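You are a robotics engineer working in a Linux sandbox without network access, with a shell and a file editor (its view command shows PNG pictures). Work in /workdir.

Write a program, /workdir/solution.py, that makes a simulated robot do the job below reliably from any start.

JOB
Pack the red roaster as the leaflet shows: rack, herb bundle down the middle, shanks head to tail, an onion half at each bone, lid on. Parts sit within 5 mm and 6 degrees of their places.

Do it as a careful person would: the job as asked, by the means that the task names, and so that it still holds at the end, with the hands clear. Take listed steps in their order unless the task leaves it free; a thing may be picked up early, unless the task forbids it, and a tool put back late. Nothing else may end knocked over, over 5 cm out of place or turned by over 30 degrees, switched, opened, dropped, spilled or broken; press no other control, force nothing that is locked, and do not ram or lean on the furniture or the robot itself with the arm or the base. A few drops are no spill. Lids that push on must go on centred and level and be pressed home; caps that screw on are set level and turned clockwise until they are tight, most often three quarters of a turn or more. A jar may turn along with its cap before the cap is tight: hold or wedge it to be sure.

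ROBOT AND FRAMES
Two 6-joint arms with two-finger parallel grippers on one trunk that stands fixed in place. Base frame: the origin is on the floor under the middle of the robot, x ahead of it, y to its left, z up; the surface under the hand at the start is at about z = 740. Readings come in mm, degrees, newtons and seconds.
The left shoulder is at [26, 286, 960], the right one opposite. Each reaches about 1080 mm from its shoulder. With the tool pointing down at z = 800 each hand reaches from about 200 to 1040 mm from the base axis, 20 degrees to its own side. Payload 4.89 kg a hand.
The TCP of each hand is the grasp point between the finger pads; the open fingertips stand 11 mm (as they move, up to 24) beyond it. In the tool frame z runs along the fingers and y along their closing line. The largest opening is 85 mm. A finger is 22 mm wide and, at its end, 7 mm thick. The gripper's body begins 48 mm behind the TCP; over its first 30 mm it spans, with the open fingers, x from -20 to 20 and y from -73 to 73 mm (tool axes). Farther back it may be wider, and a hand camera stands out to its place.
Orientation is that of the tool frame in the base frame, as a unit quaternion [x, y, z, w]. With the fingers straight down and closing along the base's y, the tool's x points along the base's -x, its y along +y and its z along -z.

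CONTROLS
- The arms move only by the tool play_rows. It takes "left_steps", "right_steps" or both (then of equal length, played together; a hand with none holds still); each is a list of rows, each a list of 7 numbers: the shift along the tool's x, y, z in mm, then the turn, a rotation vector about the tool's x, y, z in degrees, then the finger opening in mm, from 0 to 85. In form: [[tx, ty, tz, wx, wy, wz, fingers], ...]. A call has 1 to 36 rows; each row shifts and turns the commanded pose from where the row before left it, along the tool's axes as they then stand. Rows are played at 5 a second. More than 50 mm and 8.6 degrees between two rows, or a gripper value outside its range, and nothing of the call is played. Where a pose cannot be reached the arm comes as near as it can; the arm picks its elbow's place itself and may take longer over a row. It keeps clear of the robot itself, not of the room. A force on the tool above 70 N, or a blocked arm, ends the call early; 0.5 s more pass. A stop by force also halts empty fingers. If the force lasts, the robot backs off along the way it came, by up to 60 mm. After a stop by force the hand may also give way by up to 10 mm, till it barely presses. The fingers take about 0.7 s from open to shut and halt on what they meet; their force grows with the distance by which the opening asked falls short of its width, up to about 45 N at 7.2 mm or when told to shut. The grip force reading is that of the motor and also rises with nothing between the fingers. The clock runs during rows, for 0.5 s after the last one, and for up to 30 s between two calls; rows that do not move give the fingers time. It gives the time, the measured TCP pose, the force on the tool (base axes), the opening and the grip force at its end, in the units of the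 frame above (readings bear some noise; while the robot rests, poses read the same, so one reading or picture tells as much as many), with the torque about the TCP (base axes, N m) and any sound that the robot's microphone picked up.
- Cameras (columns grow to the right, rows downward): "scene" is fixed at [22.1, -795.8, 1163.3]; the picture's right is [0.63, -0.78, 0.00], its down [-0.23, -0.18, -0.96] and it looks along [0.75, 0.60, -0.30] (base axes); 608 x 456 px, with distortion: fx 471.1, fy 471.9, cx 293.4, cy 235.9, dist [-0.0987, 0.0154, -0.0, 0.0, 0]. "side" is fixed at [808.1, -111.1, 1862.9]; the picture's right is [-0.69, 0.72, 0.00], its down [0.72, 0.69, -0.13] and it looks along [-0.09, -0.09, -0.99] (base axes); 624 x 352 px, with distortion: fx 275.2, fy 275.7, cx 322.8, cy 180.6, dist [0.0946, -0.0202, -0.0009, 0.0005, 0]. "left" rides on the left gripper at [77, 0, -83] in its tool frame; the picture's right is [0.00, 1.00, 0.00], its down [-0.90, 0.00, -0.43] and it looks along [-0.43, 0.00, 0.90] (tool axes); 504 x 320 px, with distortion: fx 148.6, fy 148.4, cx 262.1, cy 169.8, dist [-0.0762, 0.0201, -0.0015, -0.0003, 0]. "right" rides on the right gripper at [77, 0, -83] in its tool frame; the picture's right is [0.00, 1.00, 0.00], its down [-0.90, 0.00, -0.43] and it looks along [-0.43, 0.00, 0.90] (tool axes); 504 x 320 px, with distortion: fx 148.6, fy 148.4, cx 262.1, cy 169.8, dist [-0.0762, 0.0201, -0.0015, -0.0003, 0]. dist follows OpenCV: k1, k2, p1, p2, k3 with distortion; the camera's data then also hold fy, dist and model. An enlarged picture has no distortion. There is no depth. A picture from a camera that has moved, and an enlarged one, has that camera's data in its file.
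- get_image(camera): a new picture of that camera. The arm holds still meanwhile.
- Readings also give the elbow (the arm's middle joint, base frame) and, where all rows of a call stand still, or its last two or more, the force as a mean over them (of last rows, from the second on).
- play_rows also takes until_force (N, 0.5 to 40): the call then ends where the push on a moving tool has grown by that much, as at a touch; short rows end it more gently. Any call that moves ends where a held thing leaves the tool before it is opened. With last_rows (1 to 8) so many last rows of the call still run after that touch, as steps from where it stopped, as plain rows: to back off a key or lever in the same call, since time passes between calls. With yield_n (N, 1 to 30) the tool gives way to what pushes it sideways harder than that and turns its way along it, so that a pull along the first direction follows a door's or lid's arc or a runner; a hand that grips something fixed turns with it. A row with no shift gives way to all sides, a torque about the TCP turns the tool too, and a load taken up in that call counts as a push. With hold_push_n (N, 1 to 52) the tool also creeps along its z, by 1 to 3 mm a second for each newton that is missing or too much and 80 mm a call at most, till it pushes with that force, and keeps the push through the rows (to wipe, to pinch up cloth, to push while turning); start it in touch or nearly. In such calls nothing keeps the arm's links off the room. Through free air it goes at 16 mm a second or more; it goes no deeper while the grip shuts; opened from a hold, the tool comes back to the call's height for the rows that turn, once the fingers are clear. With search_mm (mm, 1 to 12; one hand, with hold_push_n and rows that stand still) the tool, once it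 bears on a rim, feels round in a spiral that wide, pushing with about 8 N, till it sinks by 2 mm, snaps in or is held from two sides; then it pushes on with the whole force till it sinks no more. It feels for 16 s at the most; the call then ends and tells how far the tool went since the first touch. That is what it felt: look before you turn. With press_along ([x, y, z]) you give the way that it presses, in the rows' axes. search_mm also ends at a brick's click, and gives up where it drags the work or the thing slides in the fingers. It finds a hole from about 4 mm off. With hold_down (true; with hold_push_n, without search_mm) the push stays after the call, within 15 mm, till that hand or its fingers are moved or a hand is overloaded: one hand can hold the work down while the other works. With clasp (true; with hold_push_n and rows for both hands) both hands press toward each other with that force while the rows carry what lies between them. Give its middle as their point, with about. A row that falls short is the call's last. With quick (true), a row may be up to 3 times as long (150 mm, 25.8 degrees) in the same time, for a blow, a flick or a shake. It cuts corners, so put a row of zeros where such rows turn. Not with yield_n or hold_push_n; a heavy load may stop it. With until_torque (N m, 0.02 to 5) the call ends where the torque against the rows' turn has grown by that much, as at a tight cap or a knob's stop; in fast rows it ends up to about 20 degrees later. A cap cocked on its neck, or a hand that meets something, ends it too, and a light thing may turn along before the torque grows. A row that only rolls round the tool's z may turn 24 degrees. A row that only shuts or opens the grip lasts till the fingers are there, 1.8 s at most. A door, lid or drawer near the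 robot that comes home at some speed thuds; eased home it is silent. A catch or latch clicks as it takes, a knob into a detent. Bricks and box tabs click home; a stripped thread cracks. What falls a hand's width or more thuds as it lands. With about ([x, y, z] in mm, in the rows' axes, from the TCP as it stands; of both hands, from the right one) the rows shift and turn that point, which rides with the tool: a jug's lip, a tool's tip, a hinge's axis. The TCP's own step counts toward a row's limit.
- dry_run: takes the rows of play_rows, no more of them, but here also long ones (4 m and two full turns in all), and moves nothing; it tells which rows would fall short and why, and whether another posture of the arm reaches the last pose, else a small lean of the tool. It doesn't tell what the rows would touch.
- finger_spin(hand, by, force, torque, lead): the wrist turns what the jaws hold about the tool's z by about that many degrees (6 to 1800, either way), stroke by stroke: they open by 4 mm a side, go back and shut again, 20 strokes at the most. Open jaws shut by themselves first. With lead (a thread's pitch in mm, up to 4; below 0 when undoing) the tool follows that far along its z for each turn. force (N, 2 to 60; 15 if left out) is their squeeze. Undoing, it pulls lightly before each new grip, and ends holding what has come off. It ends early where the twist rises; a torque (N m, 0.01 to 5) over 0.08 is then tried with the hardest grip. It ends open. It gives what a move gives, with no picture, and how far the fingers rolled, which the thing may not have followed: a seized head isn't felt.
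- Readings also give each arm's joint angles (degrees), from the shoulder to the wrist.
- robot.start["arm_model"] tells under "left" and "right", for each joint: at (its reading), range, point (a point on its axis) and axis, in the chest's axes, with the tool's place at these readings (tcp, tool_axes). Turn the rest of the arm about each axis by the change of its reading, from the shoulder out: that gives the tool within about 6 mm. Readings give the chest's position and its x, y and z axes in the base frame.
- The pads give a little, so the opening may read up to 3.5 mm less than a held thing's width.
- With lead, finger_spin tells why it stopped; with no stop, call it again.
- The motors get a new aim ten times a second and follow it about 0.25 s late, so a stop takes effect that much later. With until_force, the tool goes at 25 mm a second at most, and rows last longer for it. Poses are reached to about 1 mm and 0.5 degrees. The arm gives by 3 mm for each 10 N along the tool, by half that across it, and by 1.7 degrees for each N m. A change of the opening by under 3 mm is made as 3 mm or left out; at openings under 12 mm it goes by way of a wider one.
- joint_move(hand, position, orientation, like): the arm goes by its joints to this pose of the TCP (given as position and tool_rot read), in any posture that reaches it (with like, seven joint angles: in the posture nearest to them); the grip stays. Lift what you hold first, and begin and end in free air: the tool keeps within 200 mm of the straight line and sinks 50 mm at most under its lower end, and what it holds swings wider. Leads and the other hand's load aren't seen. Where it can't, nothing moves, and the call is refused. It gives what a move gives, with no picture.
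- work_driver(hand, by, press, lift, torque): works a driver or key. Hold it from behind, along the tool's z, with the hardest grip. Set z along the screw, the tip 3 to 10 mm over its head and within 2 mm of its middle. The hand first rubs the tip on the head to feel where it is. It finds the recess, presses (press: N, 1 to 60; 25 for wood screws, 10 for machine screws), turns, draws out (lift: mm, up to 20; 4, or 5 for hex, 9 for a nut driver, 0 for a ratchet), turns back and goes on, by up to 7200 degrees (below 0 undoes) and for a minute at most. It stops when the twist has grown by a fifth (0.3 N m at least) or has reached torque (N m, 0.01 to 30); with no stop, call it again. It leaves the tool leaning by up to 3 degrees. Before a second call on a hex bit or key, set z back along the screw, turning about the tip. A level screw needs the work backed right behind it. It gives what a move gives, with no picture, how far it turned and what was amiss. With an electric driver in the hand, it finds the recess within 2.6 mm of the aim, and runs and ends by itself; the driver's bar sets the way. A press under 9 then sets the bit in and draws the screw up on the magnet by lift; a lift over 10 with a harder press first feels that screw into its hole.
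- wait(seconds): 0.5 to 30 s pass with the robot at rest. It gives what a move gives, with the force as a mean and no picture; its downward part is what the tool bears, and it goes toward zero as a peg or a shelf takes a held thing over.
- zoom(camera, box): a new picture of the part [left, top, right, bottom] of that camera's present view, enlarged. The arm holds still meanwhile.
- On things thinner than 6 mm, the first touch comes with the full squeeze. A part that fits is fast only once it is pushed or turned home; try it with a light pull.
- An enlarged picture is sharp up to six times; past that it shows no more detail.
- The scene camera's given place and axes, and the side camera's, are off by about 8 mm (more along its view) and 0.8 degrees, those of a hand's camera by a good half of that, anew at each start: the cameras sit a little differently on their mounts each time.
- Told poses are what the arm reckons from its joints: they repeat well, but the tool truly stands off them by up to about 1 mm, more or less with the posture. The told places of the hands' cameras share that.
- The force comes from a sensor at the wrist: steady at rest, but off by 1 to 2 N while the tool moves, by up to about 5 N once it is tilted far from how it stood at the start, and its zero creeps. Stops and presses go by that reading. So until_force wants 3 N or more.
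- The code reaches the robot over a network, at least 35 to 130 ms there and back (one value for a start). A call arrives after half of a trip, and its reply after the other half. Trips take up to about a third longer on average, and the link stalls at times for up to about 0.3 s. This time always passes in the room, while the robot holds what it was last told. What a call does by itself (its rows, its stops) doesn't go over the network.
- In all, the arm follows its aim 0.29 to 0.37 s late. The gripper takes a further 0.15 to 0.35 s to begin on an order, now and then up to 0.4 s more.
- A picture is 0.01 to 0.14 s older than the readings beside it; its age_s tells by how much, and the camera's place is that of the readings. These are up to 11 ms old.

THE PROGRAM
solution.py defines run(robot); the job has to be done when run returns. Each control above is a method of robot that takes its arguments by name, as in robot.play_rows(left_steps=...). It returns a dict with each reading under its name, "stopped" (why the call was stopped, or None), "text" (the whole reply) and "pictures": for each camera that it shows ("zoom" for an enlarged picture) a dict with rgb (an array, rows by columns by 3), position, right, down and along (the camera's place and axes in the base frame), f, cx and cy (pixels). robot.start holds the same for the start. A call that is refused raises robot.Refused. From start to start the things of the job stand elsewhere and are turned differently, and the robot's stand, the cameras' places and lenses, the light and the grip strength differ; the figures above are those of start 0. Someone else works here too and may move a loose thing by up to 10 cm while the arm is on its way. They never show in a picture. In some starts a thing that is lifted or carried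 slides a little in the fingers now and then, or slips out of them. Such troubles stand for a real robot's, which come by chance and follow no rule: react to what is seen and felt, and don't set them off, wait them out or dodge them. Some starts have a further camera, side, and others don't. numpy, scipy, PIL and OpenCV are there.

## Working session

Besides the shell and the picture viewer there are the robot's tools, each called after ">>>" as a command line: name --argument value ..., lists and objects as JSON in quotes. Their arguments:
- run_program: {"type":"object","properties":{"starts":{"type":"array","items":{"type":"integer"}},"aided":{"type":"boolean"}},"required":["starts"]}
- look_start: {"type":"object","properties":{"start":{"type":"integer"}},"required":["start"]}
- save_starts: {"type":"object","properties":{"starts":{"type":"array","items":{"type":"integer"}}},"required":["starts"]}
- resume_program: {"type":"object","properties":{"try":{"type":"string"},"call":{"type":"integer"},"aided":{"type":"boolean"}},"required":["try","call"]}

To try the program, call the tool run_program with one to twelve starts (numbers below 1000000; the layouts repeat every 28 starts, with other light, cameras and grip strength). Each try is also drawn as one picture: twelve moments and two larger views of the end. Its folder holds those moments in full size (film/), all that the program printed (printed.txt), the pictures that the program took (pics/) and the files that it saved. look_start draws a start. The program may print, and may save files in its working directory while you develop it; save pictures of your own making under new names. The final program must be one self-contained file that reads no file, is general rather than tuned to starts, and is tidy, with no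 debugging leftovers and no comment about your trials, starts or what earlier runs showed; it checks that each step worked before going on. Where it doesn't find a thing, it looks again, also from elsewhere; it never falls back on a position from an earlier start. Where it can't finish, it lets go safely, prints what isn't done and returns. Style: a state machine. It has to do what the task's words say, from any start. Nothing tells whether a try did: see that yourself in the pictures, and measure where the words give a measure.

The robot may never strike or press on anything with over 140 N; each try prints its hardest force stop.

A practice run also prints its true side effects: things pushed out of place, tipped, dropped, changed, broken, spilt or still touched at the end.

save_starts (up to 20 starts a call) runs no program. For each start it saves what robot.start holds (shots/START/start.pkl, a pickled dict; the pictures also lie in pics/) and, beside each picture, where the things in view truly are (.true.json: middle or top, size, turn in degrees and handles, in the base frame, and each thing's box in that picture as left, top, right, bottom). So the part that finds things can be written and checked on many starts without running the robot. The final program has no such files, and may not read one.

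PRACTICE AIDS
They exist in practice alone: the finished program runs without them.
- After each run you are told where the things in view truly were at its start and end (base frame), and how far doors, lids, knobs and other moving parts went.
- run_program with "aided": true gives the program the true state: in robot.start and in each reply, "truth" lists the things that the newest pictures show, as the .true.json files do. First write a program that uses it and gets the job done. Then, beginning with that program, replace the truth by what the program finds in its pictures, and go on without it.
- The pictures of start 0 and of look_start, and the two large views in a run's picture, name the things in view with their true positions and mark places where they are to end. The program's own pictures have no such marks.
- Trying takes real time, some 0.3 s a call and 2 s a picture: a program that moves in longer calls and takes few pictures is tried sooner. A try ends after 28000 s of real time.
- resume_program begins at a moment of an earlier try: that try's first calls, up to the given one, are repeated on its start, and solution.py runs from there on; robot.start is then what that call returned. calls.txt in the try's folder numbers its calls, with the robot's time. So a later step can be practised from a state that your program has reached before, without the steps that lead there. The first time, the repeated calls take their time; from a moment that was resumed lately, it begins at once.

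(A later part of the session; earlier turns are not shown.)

```bash
cd /workdir; python3 dev/sum.py runs/016_start76 runs/016_start77 runs/016_start81; cat dev/sum.py
```

```text
== runs/016_start76
 =0
c37 p17 rack m[ 0.3,0.8,0.0 y-0.1 t0] room 12.0/12.0 R g0.66 c0.00 h0.5 =1
c60 p23 herb m[ 0.5,-0.7,-0.0 y-0.4 t0] room 12.0/12.0 L g0.96 c0.32 h-3.3
c93 p27 herb m[ 0.5,1.2,0.0 y-0.7 t0] room 12.0/12.0 R g0.95 c0.88 h-0.4 =2
c125 p34 shank m[ 0.1,0.6,0.0 y-0.4 t0] room 12.0/1.0 R g0.87 c0.91 h-0.1 =3
c154 p41 shank m[ 2.1,-0.5,-0.0 y0.1 t0] room 12.0/12.0 L g0.93 c0.98 h-0.0
c181 p45 shank m[ 0.9,1.7,0.0 y0.0 t0] room 12.0/1.7 R g0.88
    Setback: stopped in row 6 (right hand): the held thing left the tool; the commanded pose is now the measured one
    scan('shank ERR(0.8,0.8,-1.4 y0.0 t144)']) =3
c208 p52 shank m[~ 0.4,1.2,0.2 y-1.0 t144] room 12.0/12.0 R g0.96 c0.96 h1.0
c233 p56 shank m[~ 0.8,2.2,0.1 y-0.1 t81] room 12.0/9.9 R g0.86 c0.89 h1.1
c259 p60 shank m[~ -0.5,2.1,1.0 y-0.3 t35] room 12.0/12.0 R g0.97 c0.92 h3.5
c286 p64 shank m[ 0.2,2.1,0.0 y-0.2 t0] room 12.0/1.7 R g0.89
    Setback: stopped in row 9 (right hand): the held thing left the tool; the commanded pose is now the measured one
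    scan(]) scan(]) scan('shank ERR(7.1,-9.9,1.5 y-26.3 t35)']) !herb~[-0.7,-0.6,7.5 y4.1 t0] !shank~[0.3,-0.6,-0.5 y-0.8 t35] !shankLOST[11.3,-29.3,1.5 y-19.5 t35]
    Setback: the shank is not to be seen in the roaster
    scan(]) scan(]) scan('shank ERR(-4.6,-3.8,0.6 y0.5 t62)']) !shank~[0.1,-0.9,-0.4 y-0.7 t35] !shankLOST[-4.7,-4.1,0.6 y0.5 t62]
    Setback: the shank is not to be seen in the roaster
    scan(]) scan('shank ERR(-26.2,14.5,77.1 y2.8 t35)']) !shank~[0.5,-1.5,2.4 y0.5 t35] !shankLOST[-26.0,14.8,77.1 y2.9 t35]
    Setback: the shank is not to be seen in the roaster
    scan(]) scan(]) scan(]) scan(]) scan(]) scan(]) scan(]) scan(]) scan(]) scan(]) scan(]) scan(]) scan(]) scan(]) !shank~[0.3,-0.7,-0.8 y-0.6 t35] =2
c411 p119 shank
    Setback: no way to take the shank
    scan(]) scan(]) scan(]) scan(]) scan(]) scan(]) scan(]) scan(]) scan(]) scan(]) scan(]) scan(]) scan(]) scan(]) !shank~[0.3,-0.4,-0.8 y-0.5 t35] =2
c475 p149 shank
    Setback: no way to take the shank
    scan(]) scan(]) scan(]) scan(]) scan(]) scan(]) scan(]) scan(]) scan(]) scan(]) scan(]) scan(]) scan(]) scan(]) !shank~[0.2,-0.6,-0.5 y-0.5 t35] =2
c539 p179 shank
    Setback: no way to take the shank
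    scan(]) scan(]) scan(]) scan(]) scan(]) scan(]) scan(]) scan(]) scan(]) scan(]) scan(]) scan(]) scan(]) scan(]) !shank~[0.2,-0.4,-0.8 y-0.5 t35] =2
c603 p209 shank room -1.2/12.0 R g0.57
    Setback: the fingers met something on their way to the shank
    scan(]) scan(]) scan(]) scan(]) scan(]) scan(]) scan(]) scan(]) scan(]) scan(]) scan(]) scan(]) scan(]) scan(]) !shank~[0.0,-0.4,-0.7 y-0.3 t35] =2
c674 p240 shank room -0.6/12.0 R g0.56 c0.95 h2.6 =1
c700 p244 herb room 12.0/12.0 R g0.84
    Setback: the fingers met something on their way to the herb bundle
    scan(]) scan(]) scan(]) scan(]) scan(]) scan(]) scan(]) scan(]) scan(]) scan(]) scan(]) scan(]) scan(]) scan(]) =1
c771 p275 herb room 12.0/12.0 R g0.78
    Setback: the fingers met something on their way to the herb bundle
    scan(]) scan(]) scan(]) scan(]) scan(]) scan(]) scan(]) scan(]) scan(]) scan(]) scan(]) scan(]) scan(]) scan(]) =1
c842 p306 herb room 12.0/12.0 R g0.83
    Setback: the fingers met something on their way to the herb bundle
    scan(]) scan(]) scan(]) scan(]) scan(]) scan(]) scan(]) scan(]) scan(]) scan(]) scan(]) scan(]) scan(]) scan(]) =1
c913 p337 herb room 12.0/12.0 R g0.81
    Setback: the fingers met something on their way to the herb bundle
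    scan(]) scan(]) scan(]) scan(]) scan(]) scan(]) scan(]) scan(]) scan(]) scan(]) scan(]) scan(]) scan(]) scan(]) =1
c984 p368 herb room 12.0/12.0 R g0.83
    Setback: the fingers met something on their way to the herb bundle
    scan(]) scan(]) scan(]) scan(]) scan(]) scan(]) scan(]) scan(]) scan(]) scan(]) scan(]) scan(]) scan(]) scan(]) =1
c1055 p399 herb room 12.0/12.0 R g0.81
    Setback: the fingers met something on their way to the herb bundle
    scan(]) scan(]) scan(]) scan(]) scan(]) scan(]) scan(]) scan(]) scan(]) scan(]) scan(]) scan(]) scan(]) scan(]) =1
c1126 p430 herb room 12.0/12.0 R g0.82
    Setback: the fingers met something on their way to the herb bundle
    scan(]) scan(]) scan(]) scan(]) scan(]) scan(]) scan(]) scan(]) scan(]) scan(]) scan(]) scan(]) scan(]) scan(]) =1
c1197 p461 herb room 12.0/12.0 R g0.76
    Setback: the fingers met something on their way to the herb bundle
    scan(]) scan(]) scan(]) scan(]) scan(]) scan(]) scan(]) scan(]) scan(]) scan(]) scan(]) scan(]) scan(]) scan(]) =1
c1268 p492 herb room 12.0/12.0 R g0.74
    Setback: the fingers met something on their way to the herb bundle
    scan(]) scan(]) scan(]) scan(]) scan(]) scan(]) scan(]) scan(]) scan(]) scan(]) scan(]) scan(]) scan(]) scan(]) =1
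c1339 p523 herb room 12.0/12.0 R g0.79
    Setback: the fingers met something on their way to the herb bundle
    scan(]) scan(]) scan(]) scan(]) scan(]) scan(]) scan(]) scan(]) scan(]) scan(]) scan(]) scan(]) scan(]) scan(]) =1
c1410 p554 herb room 12.0/12.0 R g0.79 c0.87 h43.2
    Setback: the herb bundle met something over its place
    h27.7 scan('shank ERR(0.7,-0.8,0.5 y0.4 t62)']) !shank~[0.1,-0.5,0.5 y-1.1 t62] =1
c1444 p561 shank room 2.3/6.4 R g0.69 c0.94 h0.2 =1
c1471 p565 herb room 12.0/12.0 R g0.94 c0.90 h0.0 =2
c1498 p570 shank m[ 0.9,2.3,0.0 y-0.4 t0] room 5.1/2.8 R g0.89
    Setback: stopped in row 7 (right hand): the held thing left the tool; the commanded pose is now the measured one
    scan('shank ERR(1.3,1.4,-2.5 y0.3 t0)']) =2
c1523 p577 shank m[ 0.9,1.3,0.0 y-0.0 t0] room 1.4/12.0 R g0.81 c0.93 h0.1
c1549 p581 shank m[ 0.9,1.8,0.0 y0.2 t0] room 7.5/2.8 R g0.88 c0.77 h-0.5 =3
c1579 p588 shank m[ 0.9,0.6,0.0 y0.5 t0] room 12.0/-0.9 R g0.98 c0.84 h17.0
    Setback: the shank met something over its place
    h-0.3 =3
c1615 p595 shank m[ 0.8,0.8,-0.0 y0.4 t0] room 12.0/-0.7 R g0.99 c0.50 h28.9
    Setback: the shank met something over its place
   
    Setback: stopped in row 12 (right hand): the held thing left the tool; the commanded pose is now the measured one
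    scan('shank ERR(-0.5,-0.0,-2.5 y1.7 t110)']) =3
c1649 p604 shank m[~ -1.0,0.3,-1.8 y1.4 t110] room 8.2/12.0 R g0.78 c0.84 h0.0
c1674 p608 shank m[~ -0.1,0.8,2.0 y-0.6 t110]
c1678 p610 shank m[~ 0.8,-1.4,-3.3 y-0.5 t110] room 12.0/12.0 L g0.87 c0.96 h1.7
c1706 p614 shank m[~ 0.5,1.6,2.3 y-0.9 t62]
c1711 p616 shank m[~ 1.0,0.2,1.0 y-0.3 t62] room 12.0/12.0 L g0.99 c0.99 h2.1
c1739 p620 shank m[ -0.3,-0.0,0.0 y-0.3 t0] room 12.0/1.8 R g0.98
    Setback: stopped in row 6 (right hand): the held thing left the tool; the commanded pose is now the measured one
   
    Setback: the shank has left the hand
   
    Not in place: left shank, far onion half, near onion half, lid
   
END t=2872 real 3987 setbacks 26 transfers 37 pics 623
== runs/016_start77
 =0
c53 p25 rack m[ -0.3,-0.0,0.0 y0.2 t0] room 12.0/12.0 R g0.29
    Setback: the rack has moved
    =0
c67 p30 rack m[LOST  84.7,15.0,0.0 y0.2 t0]
    The rack is not where it was.
    scan('rack ERR(-0.8,-0.6,-0.1 y-0.2 t0)']) =0
c79 p36 rack m[ -0.2,-0.0,0.0 y-0.2 t0] room 12.0/12.0 R g1.00 c1.00 h0.3 =1
c102 p42 herb m[ -0.6,1.3,-0.0 y-0.4 t60] room 12.0/12.0 L g0.94
    Setback: the fingers met something on their way to the herb bundle
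    =1
c119 p47 herb m[ -0.6,1.4,-0.0 y-0.3 t60] room 12.0/12.0 L g0.96
    Setback: the fingers met something on their way to the herb bundle
    =1
c136 p52 herb m[ -0.9,1.4,0.0 y-0.3 t60] room 12.0/12.0 L g0.96
    Setback: the fingers met something on their way to the herb bundle
    =1
c153 p57 herb m[ -0.7,1.6,-0.0 y-0.3 t60] room 12.0/12.0 L g0.94
    Setback: the fingers met something on their way to the herb bundle
    =1
c170 p62 herb m[ -0.5,1.1,-0.0 y-0.3 t60] room 12.0/12.0 L g0.95
    Setback: the fingers met something on their way to the herb bundle
    =1
c187 p67 herb m[ -0.7,1.3,-0.0 y-0.3 t60] room 12.0/12.0 L g0.95
    Setback: the fingers met something on their way to the herb bundle
    =1
c204 p72 herb m[ -0.7,1.4,-0.0 y-0.3 t60] room 12.0/12.0 L g0.96
    Setback: the fingers met something on their way to the herb bundle
    =1
c221 p77 herb m[ -0.6,1.2,-0.0 y-0.4 t60] room 12.0/12.0 L g0.94
    Setback: the fingers met something on their way to the herb bundle
    =1
c238 p82 herb m[ -0.6,1.3,-0.0 y-0.3 t60] room 12.0/12.0 L g0.92
    Setback: the fingers met something on their way to the herb bundle
    =1
c255 p87 herb m[ -0.5,1.0,-0.0 y-0.3 t60] room 12.0/12.0 L g0.96
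    Setback: the fingers met something on their way to the herb bundle
    =1
c272 p92 herb m[ -0.6,1.2,-0.0 y-0.3 t60] room 12.0/12.0 L g0.93
    Setback: the fingers met something on their way to the herb bundle
    =1
c289 p97 herb m[ -0.6,1.4,-0.0 y-0.3 t60] room 12.0/12.0 L g0.95
    Setback: the fingers met something on their way to the herb bundle
    =1
c306 p102 herb m[ -0.7,1.5,-0.0 y-0.4 t60] room 12.0/12.0 L g0.93 c0.97 h-1.9
c331 p106 herb m[ -0.4,0.1,0.0 y0.5 t60] room 12.0/12.0 R g0.96 c0.86 h-0.1 =2
c359 p113 shank m[ -0.2,-0.4,0.0 y0.1 t0] room 12.0/1.8 R g0.99 c0.90 h-0.2 =3
c387 p120 shank m[~ -0.8,0.6,1.1 y0.5 t103] room 12.0/7.8 R g0.87
    Setback: the fingers have not closed on the shank as they should
    =3
c406 p125 shank m[~ -0.7,0.6,1.2 y0.5 t103] room 12.0/12.0 R g0.87
    Setback: the fingers have not closed on the shank as they should
    =3
c426 p130 shank m[~ -0.8,0.2,0.7 y0.5 t103] room 12.0/12.0 R g0.88
    Setback: the fingers have not closed on the shank as they should
    =3
c445 p135 shank m[~ -0.8,0.6,0.9 y0.4 t103] room 12.0/12.0 R g0.91 c0.94 h1.0
c466 p139 shank m[~ 0.7,0.6,0.8 y-1.1 t53] room 12.0/12.0 R g0.97 c0.86 h1.0
c488 p143 shank m[ 1.1,-0.4,-0.0 y0.2 t1] room 12.0/2.6 R g0.93 c0.77 h-0.1 =4
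c515 p150 onion m[ -0.1,0.1,0.0 y0.0 t0] room 12.0/2.2 R g0.84 c0.86 h0.4 =5
c542 p157 onion m[ -0.1,1.7,0.0 y0.0 t0] room 12.0/12.0 L g0.81 c0.84 h0.1
c565 p161 onion m[ 0.1,-0.6,0.0 y0.0 t0] room 12.0/1.7 R g1.00 c0.66 h0.0 =6
c592 p168 lid m[ -1.0,-0.4,0.0 y-0.3 t0] room 12.0/12.0 R g0.91 h-0.1 =7
    The roaster is packed.
   
END t=1277 real 1814 setbacks 16 transfers 28 pics 174
== runs/016_start81
 =0
c37 p17 rack m[ 1.1,2.2,0.0 y-0.8 t0] room 12.0/12.0 R g0.76 c0.53 h-0.2 =1
c60 p23 herb m[~ -0.0,-0.7,-0.1 y-1.1 t15] room 12.0/12.0 L g0.94 c0.92 h0.5
c83 p27 herb m[ 0.4,1.9,-0.0 y-0.4 t0] room 12.0/12.0 R g0.95 c0.89 h-0.3 =2
c111 p34 shank m[ -0.1,2.4,0.0 y-0.8 t0] room 12.0/1.2 R g0.98
    Setback: stopped in row 6 (right hand): the held thing left the tool; the commanded pose is now the measured one
    scan('shank ERR(-0.3,0.5,1.3 y0.5 t0)']) =2
c132 p41 shank m[ 0.6,1.4,0.0 y0.2 t0] room 12.0/1.2 R g0.98
    Setback: stopped in row 6 (right hand): the held thing left the tool; the commanded pose is now the measured one
    scan('shank ERR(-0.4,-0.1,1.8 y-0.3 t25)']) =2
c153 p48 shank m[~ -0.3,-1.5,2.5 y0.2 t25] room 5.6/12.0 L g0.88
    Setback: stopped in row 5 (left hand): the held thing left the tool; the commanded pose is now the measured one
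    scan('shank ERR(-0.2,-2.2,-0.2 y0.5 t0)']) =2
c181 p55 shank m[ 0.3,-1.8,0.0 y0.1 t0] room 12.0/12.0 L g0.99 c0.97 h-0.2
c206 p59 shank m[ 0.6,1.3,0.0 y-0.7 t0] room 12.0/1.2 R g0.96
    Setback: stopped in row 7 (right hand): the held thing left the tool; the commanded pose is now the measured one
    scan('shank ERR(1.9,2.3,-0.0 y-0.4 t144)']) =2
c228 p66 shank m[~ 1.4,2.7,0.9 y-0.6 t144] room 12.0/12.0 R g0.81
    Setback: stopped in row 7 (right hand): the held thing left the tool; the commanded pose is now the measured one
    scan('shank ERR(1.0,1.5,-0.9 y-0.3 t103)']) =2
c250 p73 shank m[~ 0.2,2.6,0.3 y0.2 t103] room 12.0/12.0 R g0.84 c0.91 h0.9
c276 p77 shank m[~ 1.3,1.3,-0.0 y-0.2 t53] room 11.4/12.0 R g0.91 c0.96 h-0.0
c298 p81 shank m[ 1.1,1.0,0.0 y-0.9 t0] room 12.0/1.3 R g0.92
    Setback: stopped in row 6 (right hand): the held thing left the tool; the commanded pose is now the measured one
    scan('shank ERR(-0.1,1.3,-1.9 y0.6 t103)']) =2
c319 p88 shank m[~ 0.7,2.4,-0.5 y-0.2 t103] room 12.0/12.0 R g0.96
    Setback: stopped in row 7 (right hand): the held thing left the tool; the commanded pose is now the measured one
    scan(]) scan('shank ERR(0.3,1.3,-0.9 y0.3 t103)']) =2
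c345 p97 shank m[~ 0.4,1.8,-0.2 y-0.2 t103] room 12.0/12.0 R g0.96 c0.89 h-0.3
c366 p101 shank m[~ 1.1,1.8,-0.1 y-0.4 t53] room 7.4/12.0 R g0.89 c1.00 h2.7
c389 p105 shank m[ 0.7,0.8,0.0 y-0.5 t0] room 12.0/1.2 R g0.92 c0.90 h0.0 =3
c416 p112 shank m[ -0.5,-2.0,0.0 y0.5 t0] room 12.0/12.0 L g0.98 c0.86 h0.3
c441 p116 shank m[ 1.4,3.4,0.0 y-0.7 t0] room 12.0/3.2 R g0.91
    Setback: stopped in row 5 (right hand): the held thing left the tool; the commanded pose is now the measured one
    scan('shank ERR(1.1,3.2,-1.0 y-0.3 t103)']) =3
c465 p123 shank m[~ -0.1,4.0,-0.1 y-0.5 t103] room 12.0/7.1 R g0.88 c0.96 h1.6
c489 p127 shank m[~ 0.2,3.3,-0.5 y-0.5 t53] room 12.0/10.1 R g0.98 c0.82
    Setback: the shank has left the hand
    scan('shank ERR(0.9,2.2,4.2 y1.2 t0)']) =3
c520 p135 shank m[ 1.7,3.7,0.0 y0.3 t0] room 12.0/2.6 R g0.93
    Setback: stopped in row 6 (right hand): the held thing left the tool; the commanded pose is now the measured one
    scan('shank ERR(1.5,2.3,-0.8 y-0.4 t103)']) =3
c545 p142 shank m[~ 1.2,3.2,-0.1 y-0.9 t103] room 12.0/8.8 R g0.89 c0.94 h2.1
c569 p146 shank m[~ 1.2,2.8,0.9 y-0.4 t53]
c573 p148 shank m[~ 0.6,-0.7,-0.7 y-0.2 t53] room 12.0/8.3 L g0.98 c0.84 h-1.2
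c597 p152 shank m[ 1.4,3.6,0.0 y0.4 t0] room 12.0/2.6 R g0.89
    Setback: stopped in row 7 (right hand): the held thing left the tool; the commanded pose is now the measured one
    scan('shank ERR(2.3,1.3,2.2 y1.8 t0)']) =3
c621 p159 shank m[ 1.6,2.2,-0.0 y-0.1 t0] room 12.0/12.0 R g0.94
    Setback: stopped in row 3 (right hand): the held thing left the tool; the commanded pose is now the measured one
    scan('shank ERR(0.5,1.1,3.6 y1.7 t0)']) =3
c644 p166 shank m[ 1.3,3.0,0.0 y-0.5 t0] room 12.0/12.0 R g0.94 c0.98 h1.0
c668 p170 shank m[ 0.8,2.8,0.0 y-0.2 t0] room 12.0/3.2 R g0.95
    Setback: stopped in row 5 (right hand): the held thing left the tool; the commanded pose is now the measured one
    scan('shank ERR(1.0,2.2,-1.9 y0.4 t0)']) =3
c692 p177 shank m[ 0.3,2.9,0.0 y0.1 t0] room 12.0/3.2 R g0.93 c0.71 h-0.0 =4
c717 p184 onion m[ -0.0,-0.8,0.0 y0.0 t0] room 12.0/12.0 L g0.87 c0.82 h0.2
c740 p188 onion m[ 0.7,2.0,-0.0 y0.0 t0] room 12.0/1.7 R g1.00 c0.76 h-0.4 =5
c767 p195 onion m[ 0.0,-0.8,0.0 y0.0 t0] room 12.0/12.0 L g0.84 c0.82 h0.0
c790 p199 onion m[ 0.4,2.4,0.0 y0.0 t0] room 12.0/2.2 R g0.83 c0.87 h3.8 =6
c818 p206 lid m[ 1.7,1.1,-0.0 y-0.8 t0] room 12.0/12.0 R g0.99 h-0.2 =7
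    The roaster is packed.
   
END t=1689 real 2594 setbacks 13 transfers 33 pics 212
import sys,re
# one line per transfer
for d in sys.argv[1:]:
    print('==',d);o=''
    err=lambda l:(re.findall(r'ERR\(([^)]*)\)',l) or [''])[0]
    st=''
    for l in open(d+'/log.txt'):
        l=l.rstrip();w=l.split()
        if not w: continue
        if w[0].isupper() and w[0]!='SOUND' and not l.startswith(' '): st=w[0]
        if l.startswith('MEASURE'):
            if o: print(o)
            o='c%s p%s %s'%(w[3],w[5],w[6])
        elif l.startswith('GRASP'): o+=' '+w[-1][0].upper()
        elif w[0]=='refit' and st=='MEASURE': o+=' m[%s%s %s]'%('' if 'True' in l else 'LOST ','~' if 'NOTL' in l else '',err(l))
        elif w[0]=='refit' and ('NOTL' in l or 'False' in l): o+=' !%s%s[%s]'%(w[1],'~' if 'True' in l else 'LOST',err(l))
        elif w[0]=='plan': o+=' room '+w[-1]
        elif w[0]=='fit1' and w[1]!='roaster': o+=' %s%s'%(st[0].lower(),l.split('share ')[1][:4])
        elif w[0]=='rests': o+=' h'+w[1]
        elif w[0]=='in:': last=l;ins.append(l)
        elif w[0]=='roaster': ins=[];filled=l.count("'")//2;o+=' =%d'%filled
        elif l.startswith('END'):
            print(o);o='';print(l)
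        elif w[0]=='SOUND' or not l.startswith(' ') and not w[0].isupper(): o+='\n    '+l[:170]+'\n   '
        elif w[0]=='scan' and o: o+=' scan(%s)'%l.split('[',2)[2][:90]
    if o: print(o)
```

```bash
cd /workdir; awk '/^MEASURE t=[0-9]* call 208/,/^MEASURE t=[0-9]* call 232/' runs/016_start61/log.txt | cut -c1-220; echo ......; awk '/^MEASURE t=[0-9]* call 546/,/^MEASURE t=[0-9]* call 574/' runs/016_start61/log.txt | cut -c1-220
```

```text
MEASURE t=423 call 208 pic 65 shank right
   refit shank True level (674.2,211.5,778.0 y-16.2 p0.0 r-0.0)  ERR(-0.8,-0.5,0.0 y-0.2 t0) share 0.95 free (674.2,211.0,779.1 y-15.7 p1.1 r1.0) flat 0.92
MAKE_PLAN t=428 call 212 pic 67 shank right
   plan hold (15.0,-3.5,15.9 y-0.0 p-0.0 r14.0) w38.1 goal (760.4,-94.6,779.2 y-0.5 p0.0 r0.0) margins 8 2 room 12.0/2.4
GRASP t=428 call 212 pic 67 shank right
    #214 r 15 rows ask 54.1 -> [682.7, 189.6, 851.7] F [0.4, 0.4, 0.0] w 54.4 f 0.0 
   fit1 shank pic 67 share 0.98 delta [ 0.2 -0.2  0.1 -0.   0.1  0.5]  ERR(-0.6,-0.8,0.1 y0.3 t0) guess  ERR(-0.8,-0.5,0.0 y-0.2 t0)
    #216 r 24 rows ask 54.1 -> [687.3, 203.3, 793.5] F [0.7, 0.2, -0.3] w 54.4 f 0.0 
    #217 r 3 rows ask 39.1 -> [687.3, 203.2, 793.6] F [0.6, 0.0, -0.1] w 40.0 f 2.1 
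    #218 r 3 rows ask 42.3 -> [687.3, 203.2, 793.6] F [0.5, 0.2, -0.1] w 43.2 f 0.0 
    #219 r 3 rows ask 36.6 -> [687.3, 203.3, 793.8] F [0.5, 0.7, -0.4] w 39.2 f 9.4 
    #220 r 3 rows ask 39.8 -> [687.3, 203.3, 793.8] F [0.5, 0.4, -0.1] w 39.2 f 10.2 
    #221 r 3 rows ask 35.9 -> [687.3, 203.3, 793.8] F [0.5, 0.5, -0.4] w 39.2 f 10.0 
CARRY t=449 call 221 pic 68 shank right
    #222 r 7 rows ask 35.9 -> [687.1, 203.3, 876.4] F [0.3, 0.2, -0.5] w 36.0 f 0.0 stopped in row 5 (right hand): the held thing left the tool; the commanded pose is now the
Setback: stopped in row 5 (right hand): the held thing left the tool; the commanded pose is now the measured one
RECOVER t=451 call 222 pic 68 shank right
    #223 r 3 rows ask 32.9 -> [687.1, 203.3, 876.3] F [0.2, -0.2, -0.4] w 33.2 f 0.2 
TAKE_STOCK t=454 call 224 pic 68 shank right
   scan [674. 211.] 240 right 9s ['shank ERR(-1.2,-2.9,3.0 y-0.3 t25)']
   stock shank (676.9,318.1,777.9 y-176.8 p-0.4 r7.0)
   stock onion half (873.8,318.1,765.3 y-0.0 p-0.9 r0.2)
   stock onion half (887.0,158.4,758.4 y0.0 p0.1 r17.1)
   stock roaster (788.0,-135.9,740.0 y-0.5 p0.0 r0.0)
   stock lid (778.9,-340.9,738.4 y2.0 p0.6 r1.0)
   stock rack (787.6,-136.3,753.2 y179.6 p-0.0 r-0.0)
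   stock herb bundle (788.7,-136.3,762.2 y-1.2 p0.0 r0.0)
   stock shank (755.8,199.1,780.0 y-19.3 p12.5 r-20.8)
INSPECT t=458 call 228 pic 70 shank right
   refit herb bundle True level (788.6,-136.1,762.2 y-1.2 p0.0 r0.0)  ERR(0.6,-1.1,0.2 y-0.2 t0) share 0.98 free (788.6,-136.1,762.2 y-1.1 p0.6 r-0.0) flat 0.98
   roaster (787.9,-135.7,740.0 y-0.5 p0.0 r0.0)  ERR(-0.1,-0.7,0.0 y-0.5 t0) filled ['rack', 'herb bundle']
   in: rack (-0.4,-0.4,13.2 y-179.9 p0.0 r0.0) TRUE (0.0,0.0,13.2 y180.0 p-0.0 r0.0) t0
   in: herb bundle (0.7,-0.4,22.2 y-0.7 p-0.0 r-0.0) TRUE (0.0,0.0,22.0 y179.0 p-0.0 r0.0) t0
CHOOSE t=464 call 232 pic 72 shank right
MEASURE t=464 call 232 pic 72 shank right
......
MEASURE t=1046 call 546 pic 145 shank right
   refit shank True level (709.4,74.9,766.0 y13.6 p0.0 r0.0)  ERR(0.4,-2.1,0.0 y0.6 t0) share 0.97 free (709.1,75.2,767.8 y13.3 p0.8 r-2.0) flat 0.90
MAKE_PLAN t=1051 call 550 pic 147 shank right
   plan hold (15.0,-3.5,15.9 y-0.0 p-0.0 r14.0) w38.1 goal (760.4,-94.7,779.2 y-0.5 p0.0 r0.0) margins 8 2 room 12.0/2.4
GRASP t=1051 call 550 pic 147 shank right
    #552 r 18 rows ask 54.1 -> [728.4, 61.4, 839.2] F [0.9, -0.1, 0.3] w 54.4 f 0.0 
   fit1 shank pic 147 share 0.93 delta [-0.2  0.2 -0.  -0.   0.1  0.1]  ERR(0.2,-1.9,-0.0 y0.7 t0) guess  ERR(0.4,-2.1,0.0 y0.6 t0)
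    #554 r 24 rows ask 54.1 -> [725.5, 76.2, 781.0] F [1.3, 0.2, 0.1] w 54.4 f 0.0 
    #555 r 3 rows ask 39.1 -> [725.4, 76.2, 781.2] F [1.2, -0.1, 0.6] w 40.0 f 2.0 
    #556 r 3 rows ask 42.3 -> [725.4, 76.2, 781.1] F [1.6, 0.0, 0.3] w 42.8 f 0.0 
    #557 r 3 rows ask 36.6 -> [725.4, 76.2, 781.2] F [1.0, -0.1, 0.2] w 39.2 f 7.3 
    #558 r 3 rows ask 39.8 -> [725.4, 76.2, 781.2] F [1.1, -0.3, 0.2] w 39.2 f 7.7 
    #559 r 3 rows ask 35.4 -> [725.3, 76.2, 781.2] F [1.2, -0.3, 0.4] w 38.8 f 13.0 
CARRY t=1072 call 559 pic 148 shank right
   fit1 shank pic 148 share 0.82 delta [-0.4  0.2 -1.6 -0.  -2.1 -0.9]  ERR(-1.0,-1.2,-1.0 y-0.2 t0) guess  ERR(-0.6,-1.5,0.6 y0.7 t0)
   fit1 roaster pic 149 share 1.00 delta [-0.1  0.4 -0.  -0.   0.   0. ]  ERR(-0.1,-0.6,-0.0 y-0.5 t0) guess  ERR(-0.0,-0.9,0.0 y-0.5 t0)
   fit1 roaster pic 149 share 1.00 delta [-0.7 -0.2 -0.  -0.   0.  -0.5]  ERR(-0.1,-0.6,-0.0 y-0.5 t0) guess  ERR(0.6,-0.3,0.0 y0.0 t0)
SET_DOWN t=1076 call 563 pic 150 shank right
    #565 r 36 rows ask 35.4 -> [776.2, -97.9, 806.4] F [0.9, 0.1, -1.3] w 38.8 f 12.8 
    #566 r 2 rows ask 35.4 -> [776.4, -97.9, 801.1] F [1.2, -0.5, -1.9] w 38.8 f 12.7 
    #567 r 24 rows ask 35.4 -> [775.8, -97.5, 794.1] F [1.3, 0.3, -0.2] w 38.8 f 12.4 stopped in row 13 (right hand): the force on the tool changed by as much as was asked; the
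   rests -0.1 over; off [ 0.3  0.5  0.2 -0.4  0.   0.3]  ERR(0.1,-1.0,0.2 y0.2 t1)
    #568 r 3 rows ask 43.8 -> [775.8, -97.5, 794.2] F [1.0, 0.1, -0.4] w 44.0 f 0.0 
   let go at (760.1,-94.0,779.2 y-0.8 p0.1 r0.4)  ERR(0.1,-1.0,0.2 y0.2 t0)
INSPECT t=1095 call 570 pic 150 shank right
   refit herb bundle True level (788.7,-136.3,762.2 y-1.2 p0.0 r0.0)  ERR(0.7,-1.3,0.2 y-0.2 t0) share 0.98 free (788.7,-136.3,761.8 y-1.2 p0.4 r0.0) flat 0.98
   refit shank True level (760.6,-94.5,779.2 y-0.8 p0.0 r-0.0)  ERR(0.6,-1.5,0.2 y0.2 t0) share 0.75 free (760.7,-94.2,777.9 y-0.7 p0.5 r-2.6) flat 0.76
   roaster (787.9,-135.8,740.0 y-0.6 p0.0 r0.0)  ERR(-0.1,-0.8,0.0 y-0.6 t0) filled ['rack', 'herb bundle', 'left shank']
   in: rack (-0.4,-0.4,13.2 y-179.9 p0.0 r0.0) TRUE (0.0,0.0,13.2 y180.0 p-0.0 r0.0) t0
   in: herb bundle (0.8,-0.4,22.2 y-0.6 p-0.0 r-0.0) TRUE (0.0,0.0,22.0 y179.0 p-0.0 r0.0) t0
   in: shank (-27.7,41.0,39.2 y-0.3 p-0.0 r-0.0) TRUE (-28.0,42.0,39.0 y-1.0 p-0.0 r0.0) t0
CHOOSE t=1098 call 574 pic 152 shank right
MEASURE t=1098 call 574 pic 152 shank right
```

```bash
cd /workdir; awk '/^MEASURE t=[0-9]* call 60 /,/^MEASURE t=[0-9]* call 167/' runs/016_start64/log.txt | cut -c1-220; ls runs/016_start64; ls runs/016_start64/film
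```

```text
MEASURE t=114 call 60 pic 23 herb bundle right
   refit herb bundle True level (939.9,149.2,761.0 y135.1 p0.0 r0.0)  ERR(-1.1,-0.8,0.0 y0.1 t0) share 0.93 free (939.8,149.3,761.2 y135.1 p0.0 r0.1) flat 0.92
MAKE_PLAN t=123 call 65 pic 25 herb bundle left
   plan hold (-3.4,0.0,19.0 y0.0 p-10.0 r0.0) w19.5 goal (698.5,-66.5,749.0 y0.0 p-0.0 r0.0) margins 8 8 room 12.0/12.0
GRASP t=123 call 65 pic 25 herb bundle left
    #67 l 18 rows ask 35.5 -> [930.1, 159.0, 839.9] F [0.1, 0.2, 0.4] w 35.2 f 0.0 
   fit1 herb bundle pic 25 share 0.92 delta [-0.  -0.1  0.1 -0.  -0.  -0. ]  ERR(-1.2,-0.9,0.1 y0.1 t0) guess  ERR(-1.1,-0.8,0.0 y0.1 t0)
    #69 l 25 rows ask 35.5 -> [936.4, 152.2, 780.9] F [0.4, 0.1, 0.7] w 35.2 f 0.1 
    #70 l 3 rows ask 20.5 -> [936.4, 152.3, 780.9] F [0.3, -0.1, 0.5] w 20.4 f 0.9 
    #71 l 3 rows ask 17.5 -> [936.3, 152.2, 781.3] F [0.1, -0.2, 1.7] w 19.6 f 10.7 
CARRY t=140 call 71 pic 26 herb bundle left
    #72 l 7 rows ask 17.5 -> [936.6, 151.8, 880.8] F [0.3, 0.1, 0.0] w 17.6 f 3.1 stopped in row 6 (left hand): the held thing left the tool; the commanded pose is now the 
Setback: stopped in row 6 (left hand): the held thing left the tool; the commanded pose is now the measured one
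RECOVER t=142 call 72 pic 26 herb bundle left
    #73 l 3 rows ask 14.5 -> [936.5, 151.8, 881.1] F [0.2, -0.2, -0.1] w 16.8 f 11.8 
PUT_BACK t=144 call 73 pic 26 herb bundle left
    #76 l 36 rows ask 14.5 -> [936.9, 152.7, 804.0] F [0.0, 0.2, 0.3] w 16.8 f 11.5 
    #77 l 6 rows ask 14.5 -> [936.9, 152.5, 789.7] F [0.1, -0.2, 0.8] w 16.8 f 12.2 stopped in row 6 (left hand): the force on the tool changed by as much as was asked; the c
    #79 l 33 rows ask 14.5 -> [936.3, 152.2, 789.3] F [0.6, 0.3, 1.0] w 16.8 f 11.9 stopped in row 11 (left hand): the force on the tool changed by as much as was asked; the 
   rests 8.0 over; off [-1.4 -0.4 -7.9 -0.1 -0.1 -0.1]  ERR(-0.3,-0.1,7.0 y0.3 t37)
    #80 l 3 rows ask 33.8 -> [936.3, 152.2, 789.4] F [0.5, 0.2, 0.7] w 34.0 f 0.0 
TAKE_STOCK t=166 call 82 pic 26 herb bundle left
   stock shank (692.4,63.6,778.3 y0.1 p0.6 r-2.0)
   stock shank (656.1,206.7,782.5 y-17.6 p-12.0 r-151.5)
   stock onion half (801.6,170.4,765.4 y-0.0 p-1.8 r1.2)
   stock onion half (814.5,64.1,764.7 y-0.0 p-2.6 r0.9)
   stock roaster (752.5,-274.4,740.0 y178.0 p-0.0 r-0.0)
   stock lid (760.0,-482.2,738.1 y-0.2 p0.6 r1.0)
   stock rack (752.0,-274.8,753.2 y178.2 p-0.0 r-0.0)
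   stock herb bundle (939.7,148.9,769.0 y-44.7 p-0.1 r0.1)
INSPECT t=166 call 82 pic 26 herb bundle left
   refit rack True level (752.0,-275.1,753.2 y178.2 p-0.0 r-0.0)  ERR(-1.0,-0.1,0.0 y0.2 t0) share 1.00 free (752.0,-275.1,754.0 y178.2 p-0.3 r-0.0) flat 1.00
   roaster (752.4,-274.8,740.0 y178.0 p-0.0 r-0.0)  ERR(-0.6,-0.8,-0.0 y-0.0 t0) filled ['rack']
   in: rack (0.4,0.3,13.2 y0.2 p0.0 r0.0) TRUE (0.0,-1.0,13.2 y-0.0 p-0.0 r0.0) t0
CHOOSE t=174 call 87 pic 28 herb bundle right
MEASURE t=174 call 87 pic 28 herb bundle right
   refit herb bundle True level (936.3,145.8,761.0 y-45.1 p0.0 r-0.0)  ERR(-1.7,-1.2,0.0 y-0.1 t60) share 0.91 free (936.2,145.9,761.4 y-45.2 p0.3 r0.1) flat 0.91
MAKE_PLAN t=184 call 92 pic 30 herb bundle left
   plan hold (-12.0,0.0,19.3 y0.0 p-0.0 r0.0) w19.5 goal (698.5,-66.5,749.0 y0.0 p-0.0 r0.0) margins 8 8 room 12.0/12.0
GRASP t=184 call 92 pic 30 herb bundle left
    #94 l 18 rows ask 35.5 -> [928.1, 154.3, 841.8] F [0.1, 0.3, 0.9] w 34.0 f 0.0 
   fit1 herb bundle pic 30 share 0.93 delta [ 0.3 -0.  -0.   0.   0.   0.2]  ERR(-1.5,-1.4,-0.0 y0.1 t60) guess  ERR(-1.7,-1.2,0.0 y-0.1 t60)
    #96 l 25 rows ask 35.5 -> [928.1, 154.4, 779.2] F [0.2, 0.8, 0.6] w 34.0 f 0.1 
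    #97 l 3 rows ask 20.5 -> [927.9, 154.5, 778.6] F [0.1, 0.4, 0.5] w 20.8 f 0.0 
    #98 l 3 rows ask 17.5 -> [927.9, 154.5, 778.7] F [0.1, 0.4, 0.8] w 18.0 f 27.7 stopped in row 3 (left hand): the held thing left the tool; the commanded pose is now the 
CARRY t=201 call 98 pic 31 herb bundle left
    #99 l 8 rows ask 17.5 -> [928.0, 154.2, 819.4] F [0.1, 0.2, 0.2] w 17.6 f 0.0 stopped in row 3 (left hand): the held thing left the tool; the commanded pose is now the 
Setback: stopped in row 3 (left hand): the held thing left the tool; the commanded pose is now the measured one
RECOVER t=202 call 99 pic 31 herb bundle left
    #100 l 3 rows ask 14.5 -> [927.9, 154.3, 819.3] F [0.5, 0.6, -0.1] w 14.8 f 0.0 
    #101 l 3 rows ask 20.8 -> [927.9, 154.3, 819.3] F [0.5, 0.5, -0.3] w 20.8 f 0.0 
TAKE_STOCK t=208 call 103 pic 31 herb bundle left
   scan [936. 146.] 240 left 11s []
   scan [936. 146.] 130 left 10s []
   scan [893. 104.] 160 left 8s ['herb bundle ERR(1.5,-1.8,-5.9 y-0.4 t60)']
   stock shank (692.4,63.6,778.3 y0.1 p0.6 r-2.0)
   stock shank (656.1,206.7,782.5 y-17.6 p-12.0 r-151.5)
   stock onion half (801.6,170.4,765.4 y-0.0 p-1.8 r1.2)
   stock onion half (814.5,64.1,764.7 y-0.0 p-2.6 r0.9)
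   stock roaster (752.4,-274.8,740.0 y178.0 p-0.0 r-0.0)
   stock lid (760.0,-482.2,738.1 y-0.2 p0.6 r1.0)
   stock rack (752.0,-275.1,753.2 y178.2 p-0.0 r-0.0)
   stock herb bundle (938.5,144.2,755.1 y134.6 p-1.3 r-0.1)
INSPECT t=224 call 115 pic 37 herb bundle left
   refit rack True level (751.9,-274.8,753.2 y178.1 p-0.0 r-0.0)  ERR(-1.1,0.2,0.0 y0.1 t0) share 1.00 free (752.0,-274.9,753.2 y178.1 p-0.2 r-0.1) flat 1.00
   roaster (752.4,-274.6,740.0 y178.0 p-0.0 r-0.0)  ERR(-0.6,-0.6,-0.0 y-0.0 t0) filled ['rack']
   in: rack (0.4,0.3,13.2 y0.2 p0.0 r0.0) TRUE (0.0,-1.0,13.2 y-0.0 p-0.0 r0.0) t0
CHOOSE t=232 call 120 pic 39 herb bundle right
MEASURE t=232 call 120 pic 39 herb bundle right
   refit herb bundle True level (934.9,143.8,761.0 y132.7 p0.0 r-0.0)  ERR(-2.1,-2.2,0.0 y-2.3 t60) share 0.60 free (936.3,145.1,758.5 y134.2 p-0.3 r-0.0) flat 0.60
MAKE_PLAN t=243 call 125 pic 41 herb bundle left
   plan hold (-12.0,0.0,19.3 y0.0 p-0.0 r0.0) w19.5 goal (698.5,-66.5,749.0 y0.0 p-0.0 r0.0) margins 8 8 room 12.0/12.0
GRASP t=243 call 125 pic 41 herb bundle left
    #127 l 18 rows ask 35.5 -> [926.9, 152.7, 839.6] F [0.6, 0.8, 0.7] w 35.5 f 0.0 
   fit1 herb bundle pic 41 share 0.43 delta [ 0.4  0.  -0.2  0.  -0.  -0.5]  ERR(-1.8,-2.5,-0.2 y-2.8 t60) guess  ERR(-2.1,-2.2,0.0 y-2.3 t60)
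    #129 l 24 rows ask 35.5 -> [927.5, 152.4, 779.6] F [0.2, 0.6, 0.2] w 35.5 f 0.1 
    #130 l 3 rows ask 20.5 -> [927.5, 152.4, 779.6] F [0.3, 0.6, 0.4] w 20.8 f 0.0 
    #131 l 3 rows ask 17.5 -> [927.5, 152.4, 779.6] F [0.5, 0.6, 0.3] w 17.6 f 0.0 
    #132 l 3 rows ask 14.5 -> [927.5, 152.4, 779.7] F [0.4, 0.5, 0.3] w 14.8 f 1.5 stopped in row 3 (left hand): the held thing left the tool; the commanded pose is now the 
    #133 l 3 rows ask 11.5 -> [927.5, 152.4, 779.7] F [0.4, 0.6, 0.4] w 13.7 f 9.4 
    #134 l 3 rows ask 14.7 -> [927.5, 152.4, 779.7] F [0.7, 0.6, 0.3] w 15.6 f 0.2 
    #135 l 3 rows ask 10.8 -> [927.5, 152.4, 779.7] F [0.6, 0.3, 0.6] w 13.7 f 9.2 
    #136 l 3 rows ask 14.1 -> [927.5, 152.4, 779.7] F [0.4, 0.5, 0.5] w 13.7 f 8.7 
    #137 l 3 rows ask 10.1 -> [927.5, 152.4, 779.7] F [0.3, 0.3, 0.3] w 13.2 f 13.9 
CARRY t=270 call 137 pic 42 herb bundle left
   fit1 herb bundle pic 42 share 0.51 delta [ 1.3  0.6 -1.6 -0.   1.8  0.5]  ERR(1.2,1.2,-1.0 y1.3 t60) guess  ERR(-0.2,0.5,0.6 y0.9 t60)
SET_DOWN t=275 call 140 pic 43 herb bundle left
    #142 l 36 rows ask 10.1 -> [686.9, -66.0, 806.1] F [0.1, 0.7, 0.4] w 13.2 f 13.3 
    #143 l 11 rows ask 10.1 -> [686.7, -66.3, 773.8] F [0.7, 0.6, 0.4] w 13.2 f 14.0 
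    #144 l 23 rows ask 10.1 -> [686.9, -66.3, 768.2] F [-0.1, 0.4, 1.7] w 13.2 f 13.7 stopped in row 10 (left hand): the force on the tool changed by as much as was asked; the 
   rests 0.5 over; off [ 0.2  0.2 -0.5 -0.2  0.5  0.1]  ERR(0.1,-0.2,0.4 y0.9 t60)
    #145 l 3 rows ask 30.2 -> [686.9, -66.3, 768.2] F [0.0, 0.4, 0.9] w 30.0 f 0.1 
   let go at (698.1,-66.2,749.4 y-0.1 p0.5 r0.2)  ERR(0.1,-0.2,0.4 y-0.1 t60)
CHOOSE t=296 call 147 pic 43 herb bundle left
MEASURE t=296 call 147 pic 43 herb bundle left
   refit herb bundle True level (698.0,-64.3,749.0 y0.0 p0.0 r-0.0)  ERR(-0.0,1.7,-0.0 y0.0 t60) share 0.66 free (698.2,-66.0,744.9 y-0.2 p0.2 r0.2) flat 0.67
MAKE_PLAN t=306 call 152 pic 45 herb bundle right
   plan hold (-0.0,0.0,19.3 y0.0 p-0.0 r0.0) w19.5 goal (752.4,-274.6,762.2 y-2.0 p0.0 r0.0) margins 8 8 room 12.0/12.0
GRASP t=306 call 152 pic 45 herb bundle right
    #154 r 21 rows ask 35.5 -> [698.4, -64.6, 827.5] F [0.2, 0.7, 0.2] w 36.0 f 0.0 
   fit1 herb bundle pic 45 share 0.48 delta [-0.4  0.2  0.  -0.  -0.  -0.2]  ERR(-0.5,1.9,0.0 y-0.2 t60) guess  ERR(-0.0,1.7,-0.0 y0.0 t60)
    #156 r 24 rows ask 35.5 -> [698.4, -64.8, 767.9] F [-0.2, 0.3, 0.6] w 36.0 f 0.0 
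    #157 r 3 rows ask 20.5 -> [698.4, -64.9, 767.9] F [0.3, 0.4, 1.3] w 20.8 f 0.0 
    #158 r 3 rows ask 17.5 -> [698.3, -64.7, 767.9] F [0.1, 0.5, 0.6] w 18.0 f 0.1 
    #159 r 3 rows ask 14.5 -> [698.4, -64.8, 767.9] F [0.4, 0.5, 0.6] w 14.8 f 0.0 
    #160 r 3 rows ask 11.5 -> [698.3, -64.7, 768.1] F [-0.3, 0.7, 0.5] w 11.2 f 0.0 stopped in row 3 (right hand): the held thing left the tool; the commanded pose is now the
Setback: the fingers have not closed on the herb bundle as they should
RECOVER t=326 call 160 pic 46 herb bundle right
    #161 r 3 rows ask 20.0 -> [698.3, -64.7, 768.1] F [0.2, 1.0, 0.6] w 19.6 f 0.1 
TAKE_STOCK t=331 call 163 pic 46 herb bundle right
   stock shank (692.4,63.6,778.3 y0.1 p0.6 r-2.0)
   stock shank (656.1,206.7,782.5 y-17.6 p-12.0 r-151.5)
   stock onion half (801.6,170.4,765.4 y-0.0 p-1.8 r1.2)
   stock onion half (814.5,64.1,764.7 y-0.0 p-2.6 r0.9)
   stock roaster (752.4,-274.6,740.0 y178.0 p-0.0 r-0.0)
   stock lid (760.0,-482.2,738.1 y-0.2 p0.6 r1.0)
   stock rack (751.9,-274.8,753.2 y178.1 p-0.0 r-0.0)
   stock herb bundle (698.0,-64.3,749.0 y0.0 p0.0 r-0.0)
INSPECT t=331 call 163 pic 46 herb bundle right
   refit rack True level (751.9,-274.8,753.2 y178.2 p-0.0 r-0.0)  ERR(-1.1,0.2,0.0 y0.2 t0) share 1.00 free (751.9,-274.9,753.4 y178.2 p-0.2 r-0.1) flat 1.00
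   roaster (752.3,-274.5,740.0 y178.0 p-0.0 r-0.0)  ERR(-0.7,-0.5,-0.0 y0.0 t0) filled ['rack']
   in: rack (0.4,0.3,13.2 y0.2 p0.0 r0.0) TRUE (0.0,-1.0,13.2 y-0.0 p-0.0 r0.0) t0
CHOOSE t=335 call 167 pic 48 herb bundle right
MEASURE t=335 call 167 pic 48 herb bundle right
calls.txt
data.pkl
film
film.png
log.txt
pics
printed.txt
solution.py
00_0s.png
01_28s.png
02_48s.png
03_77s.png
04_107s.png
05_139s.png
06_164s.png
07_209s.png
08_260s.png
09_323s.png
10_380s.png
11_465s.png
```

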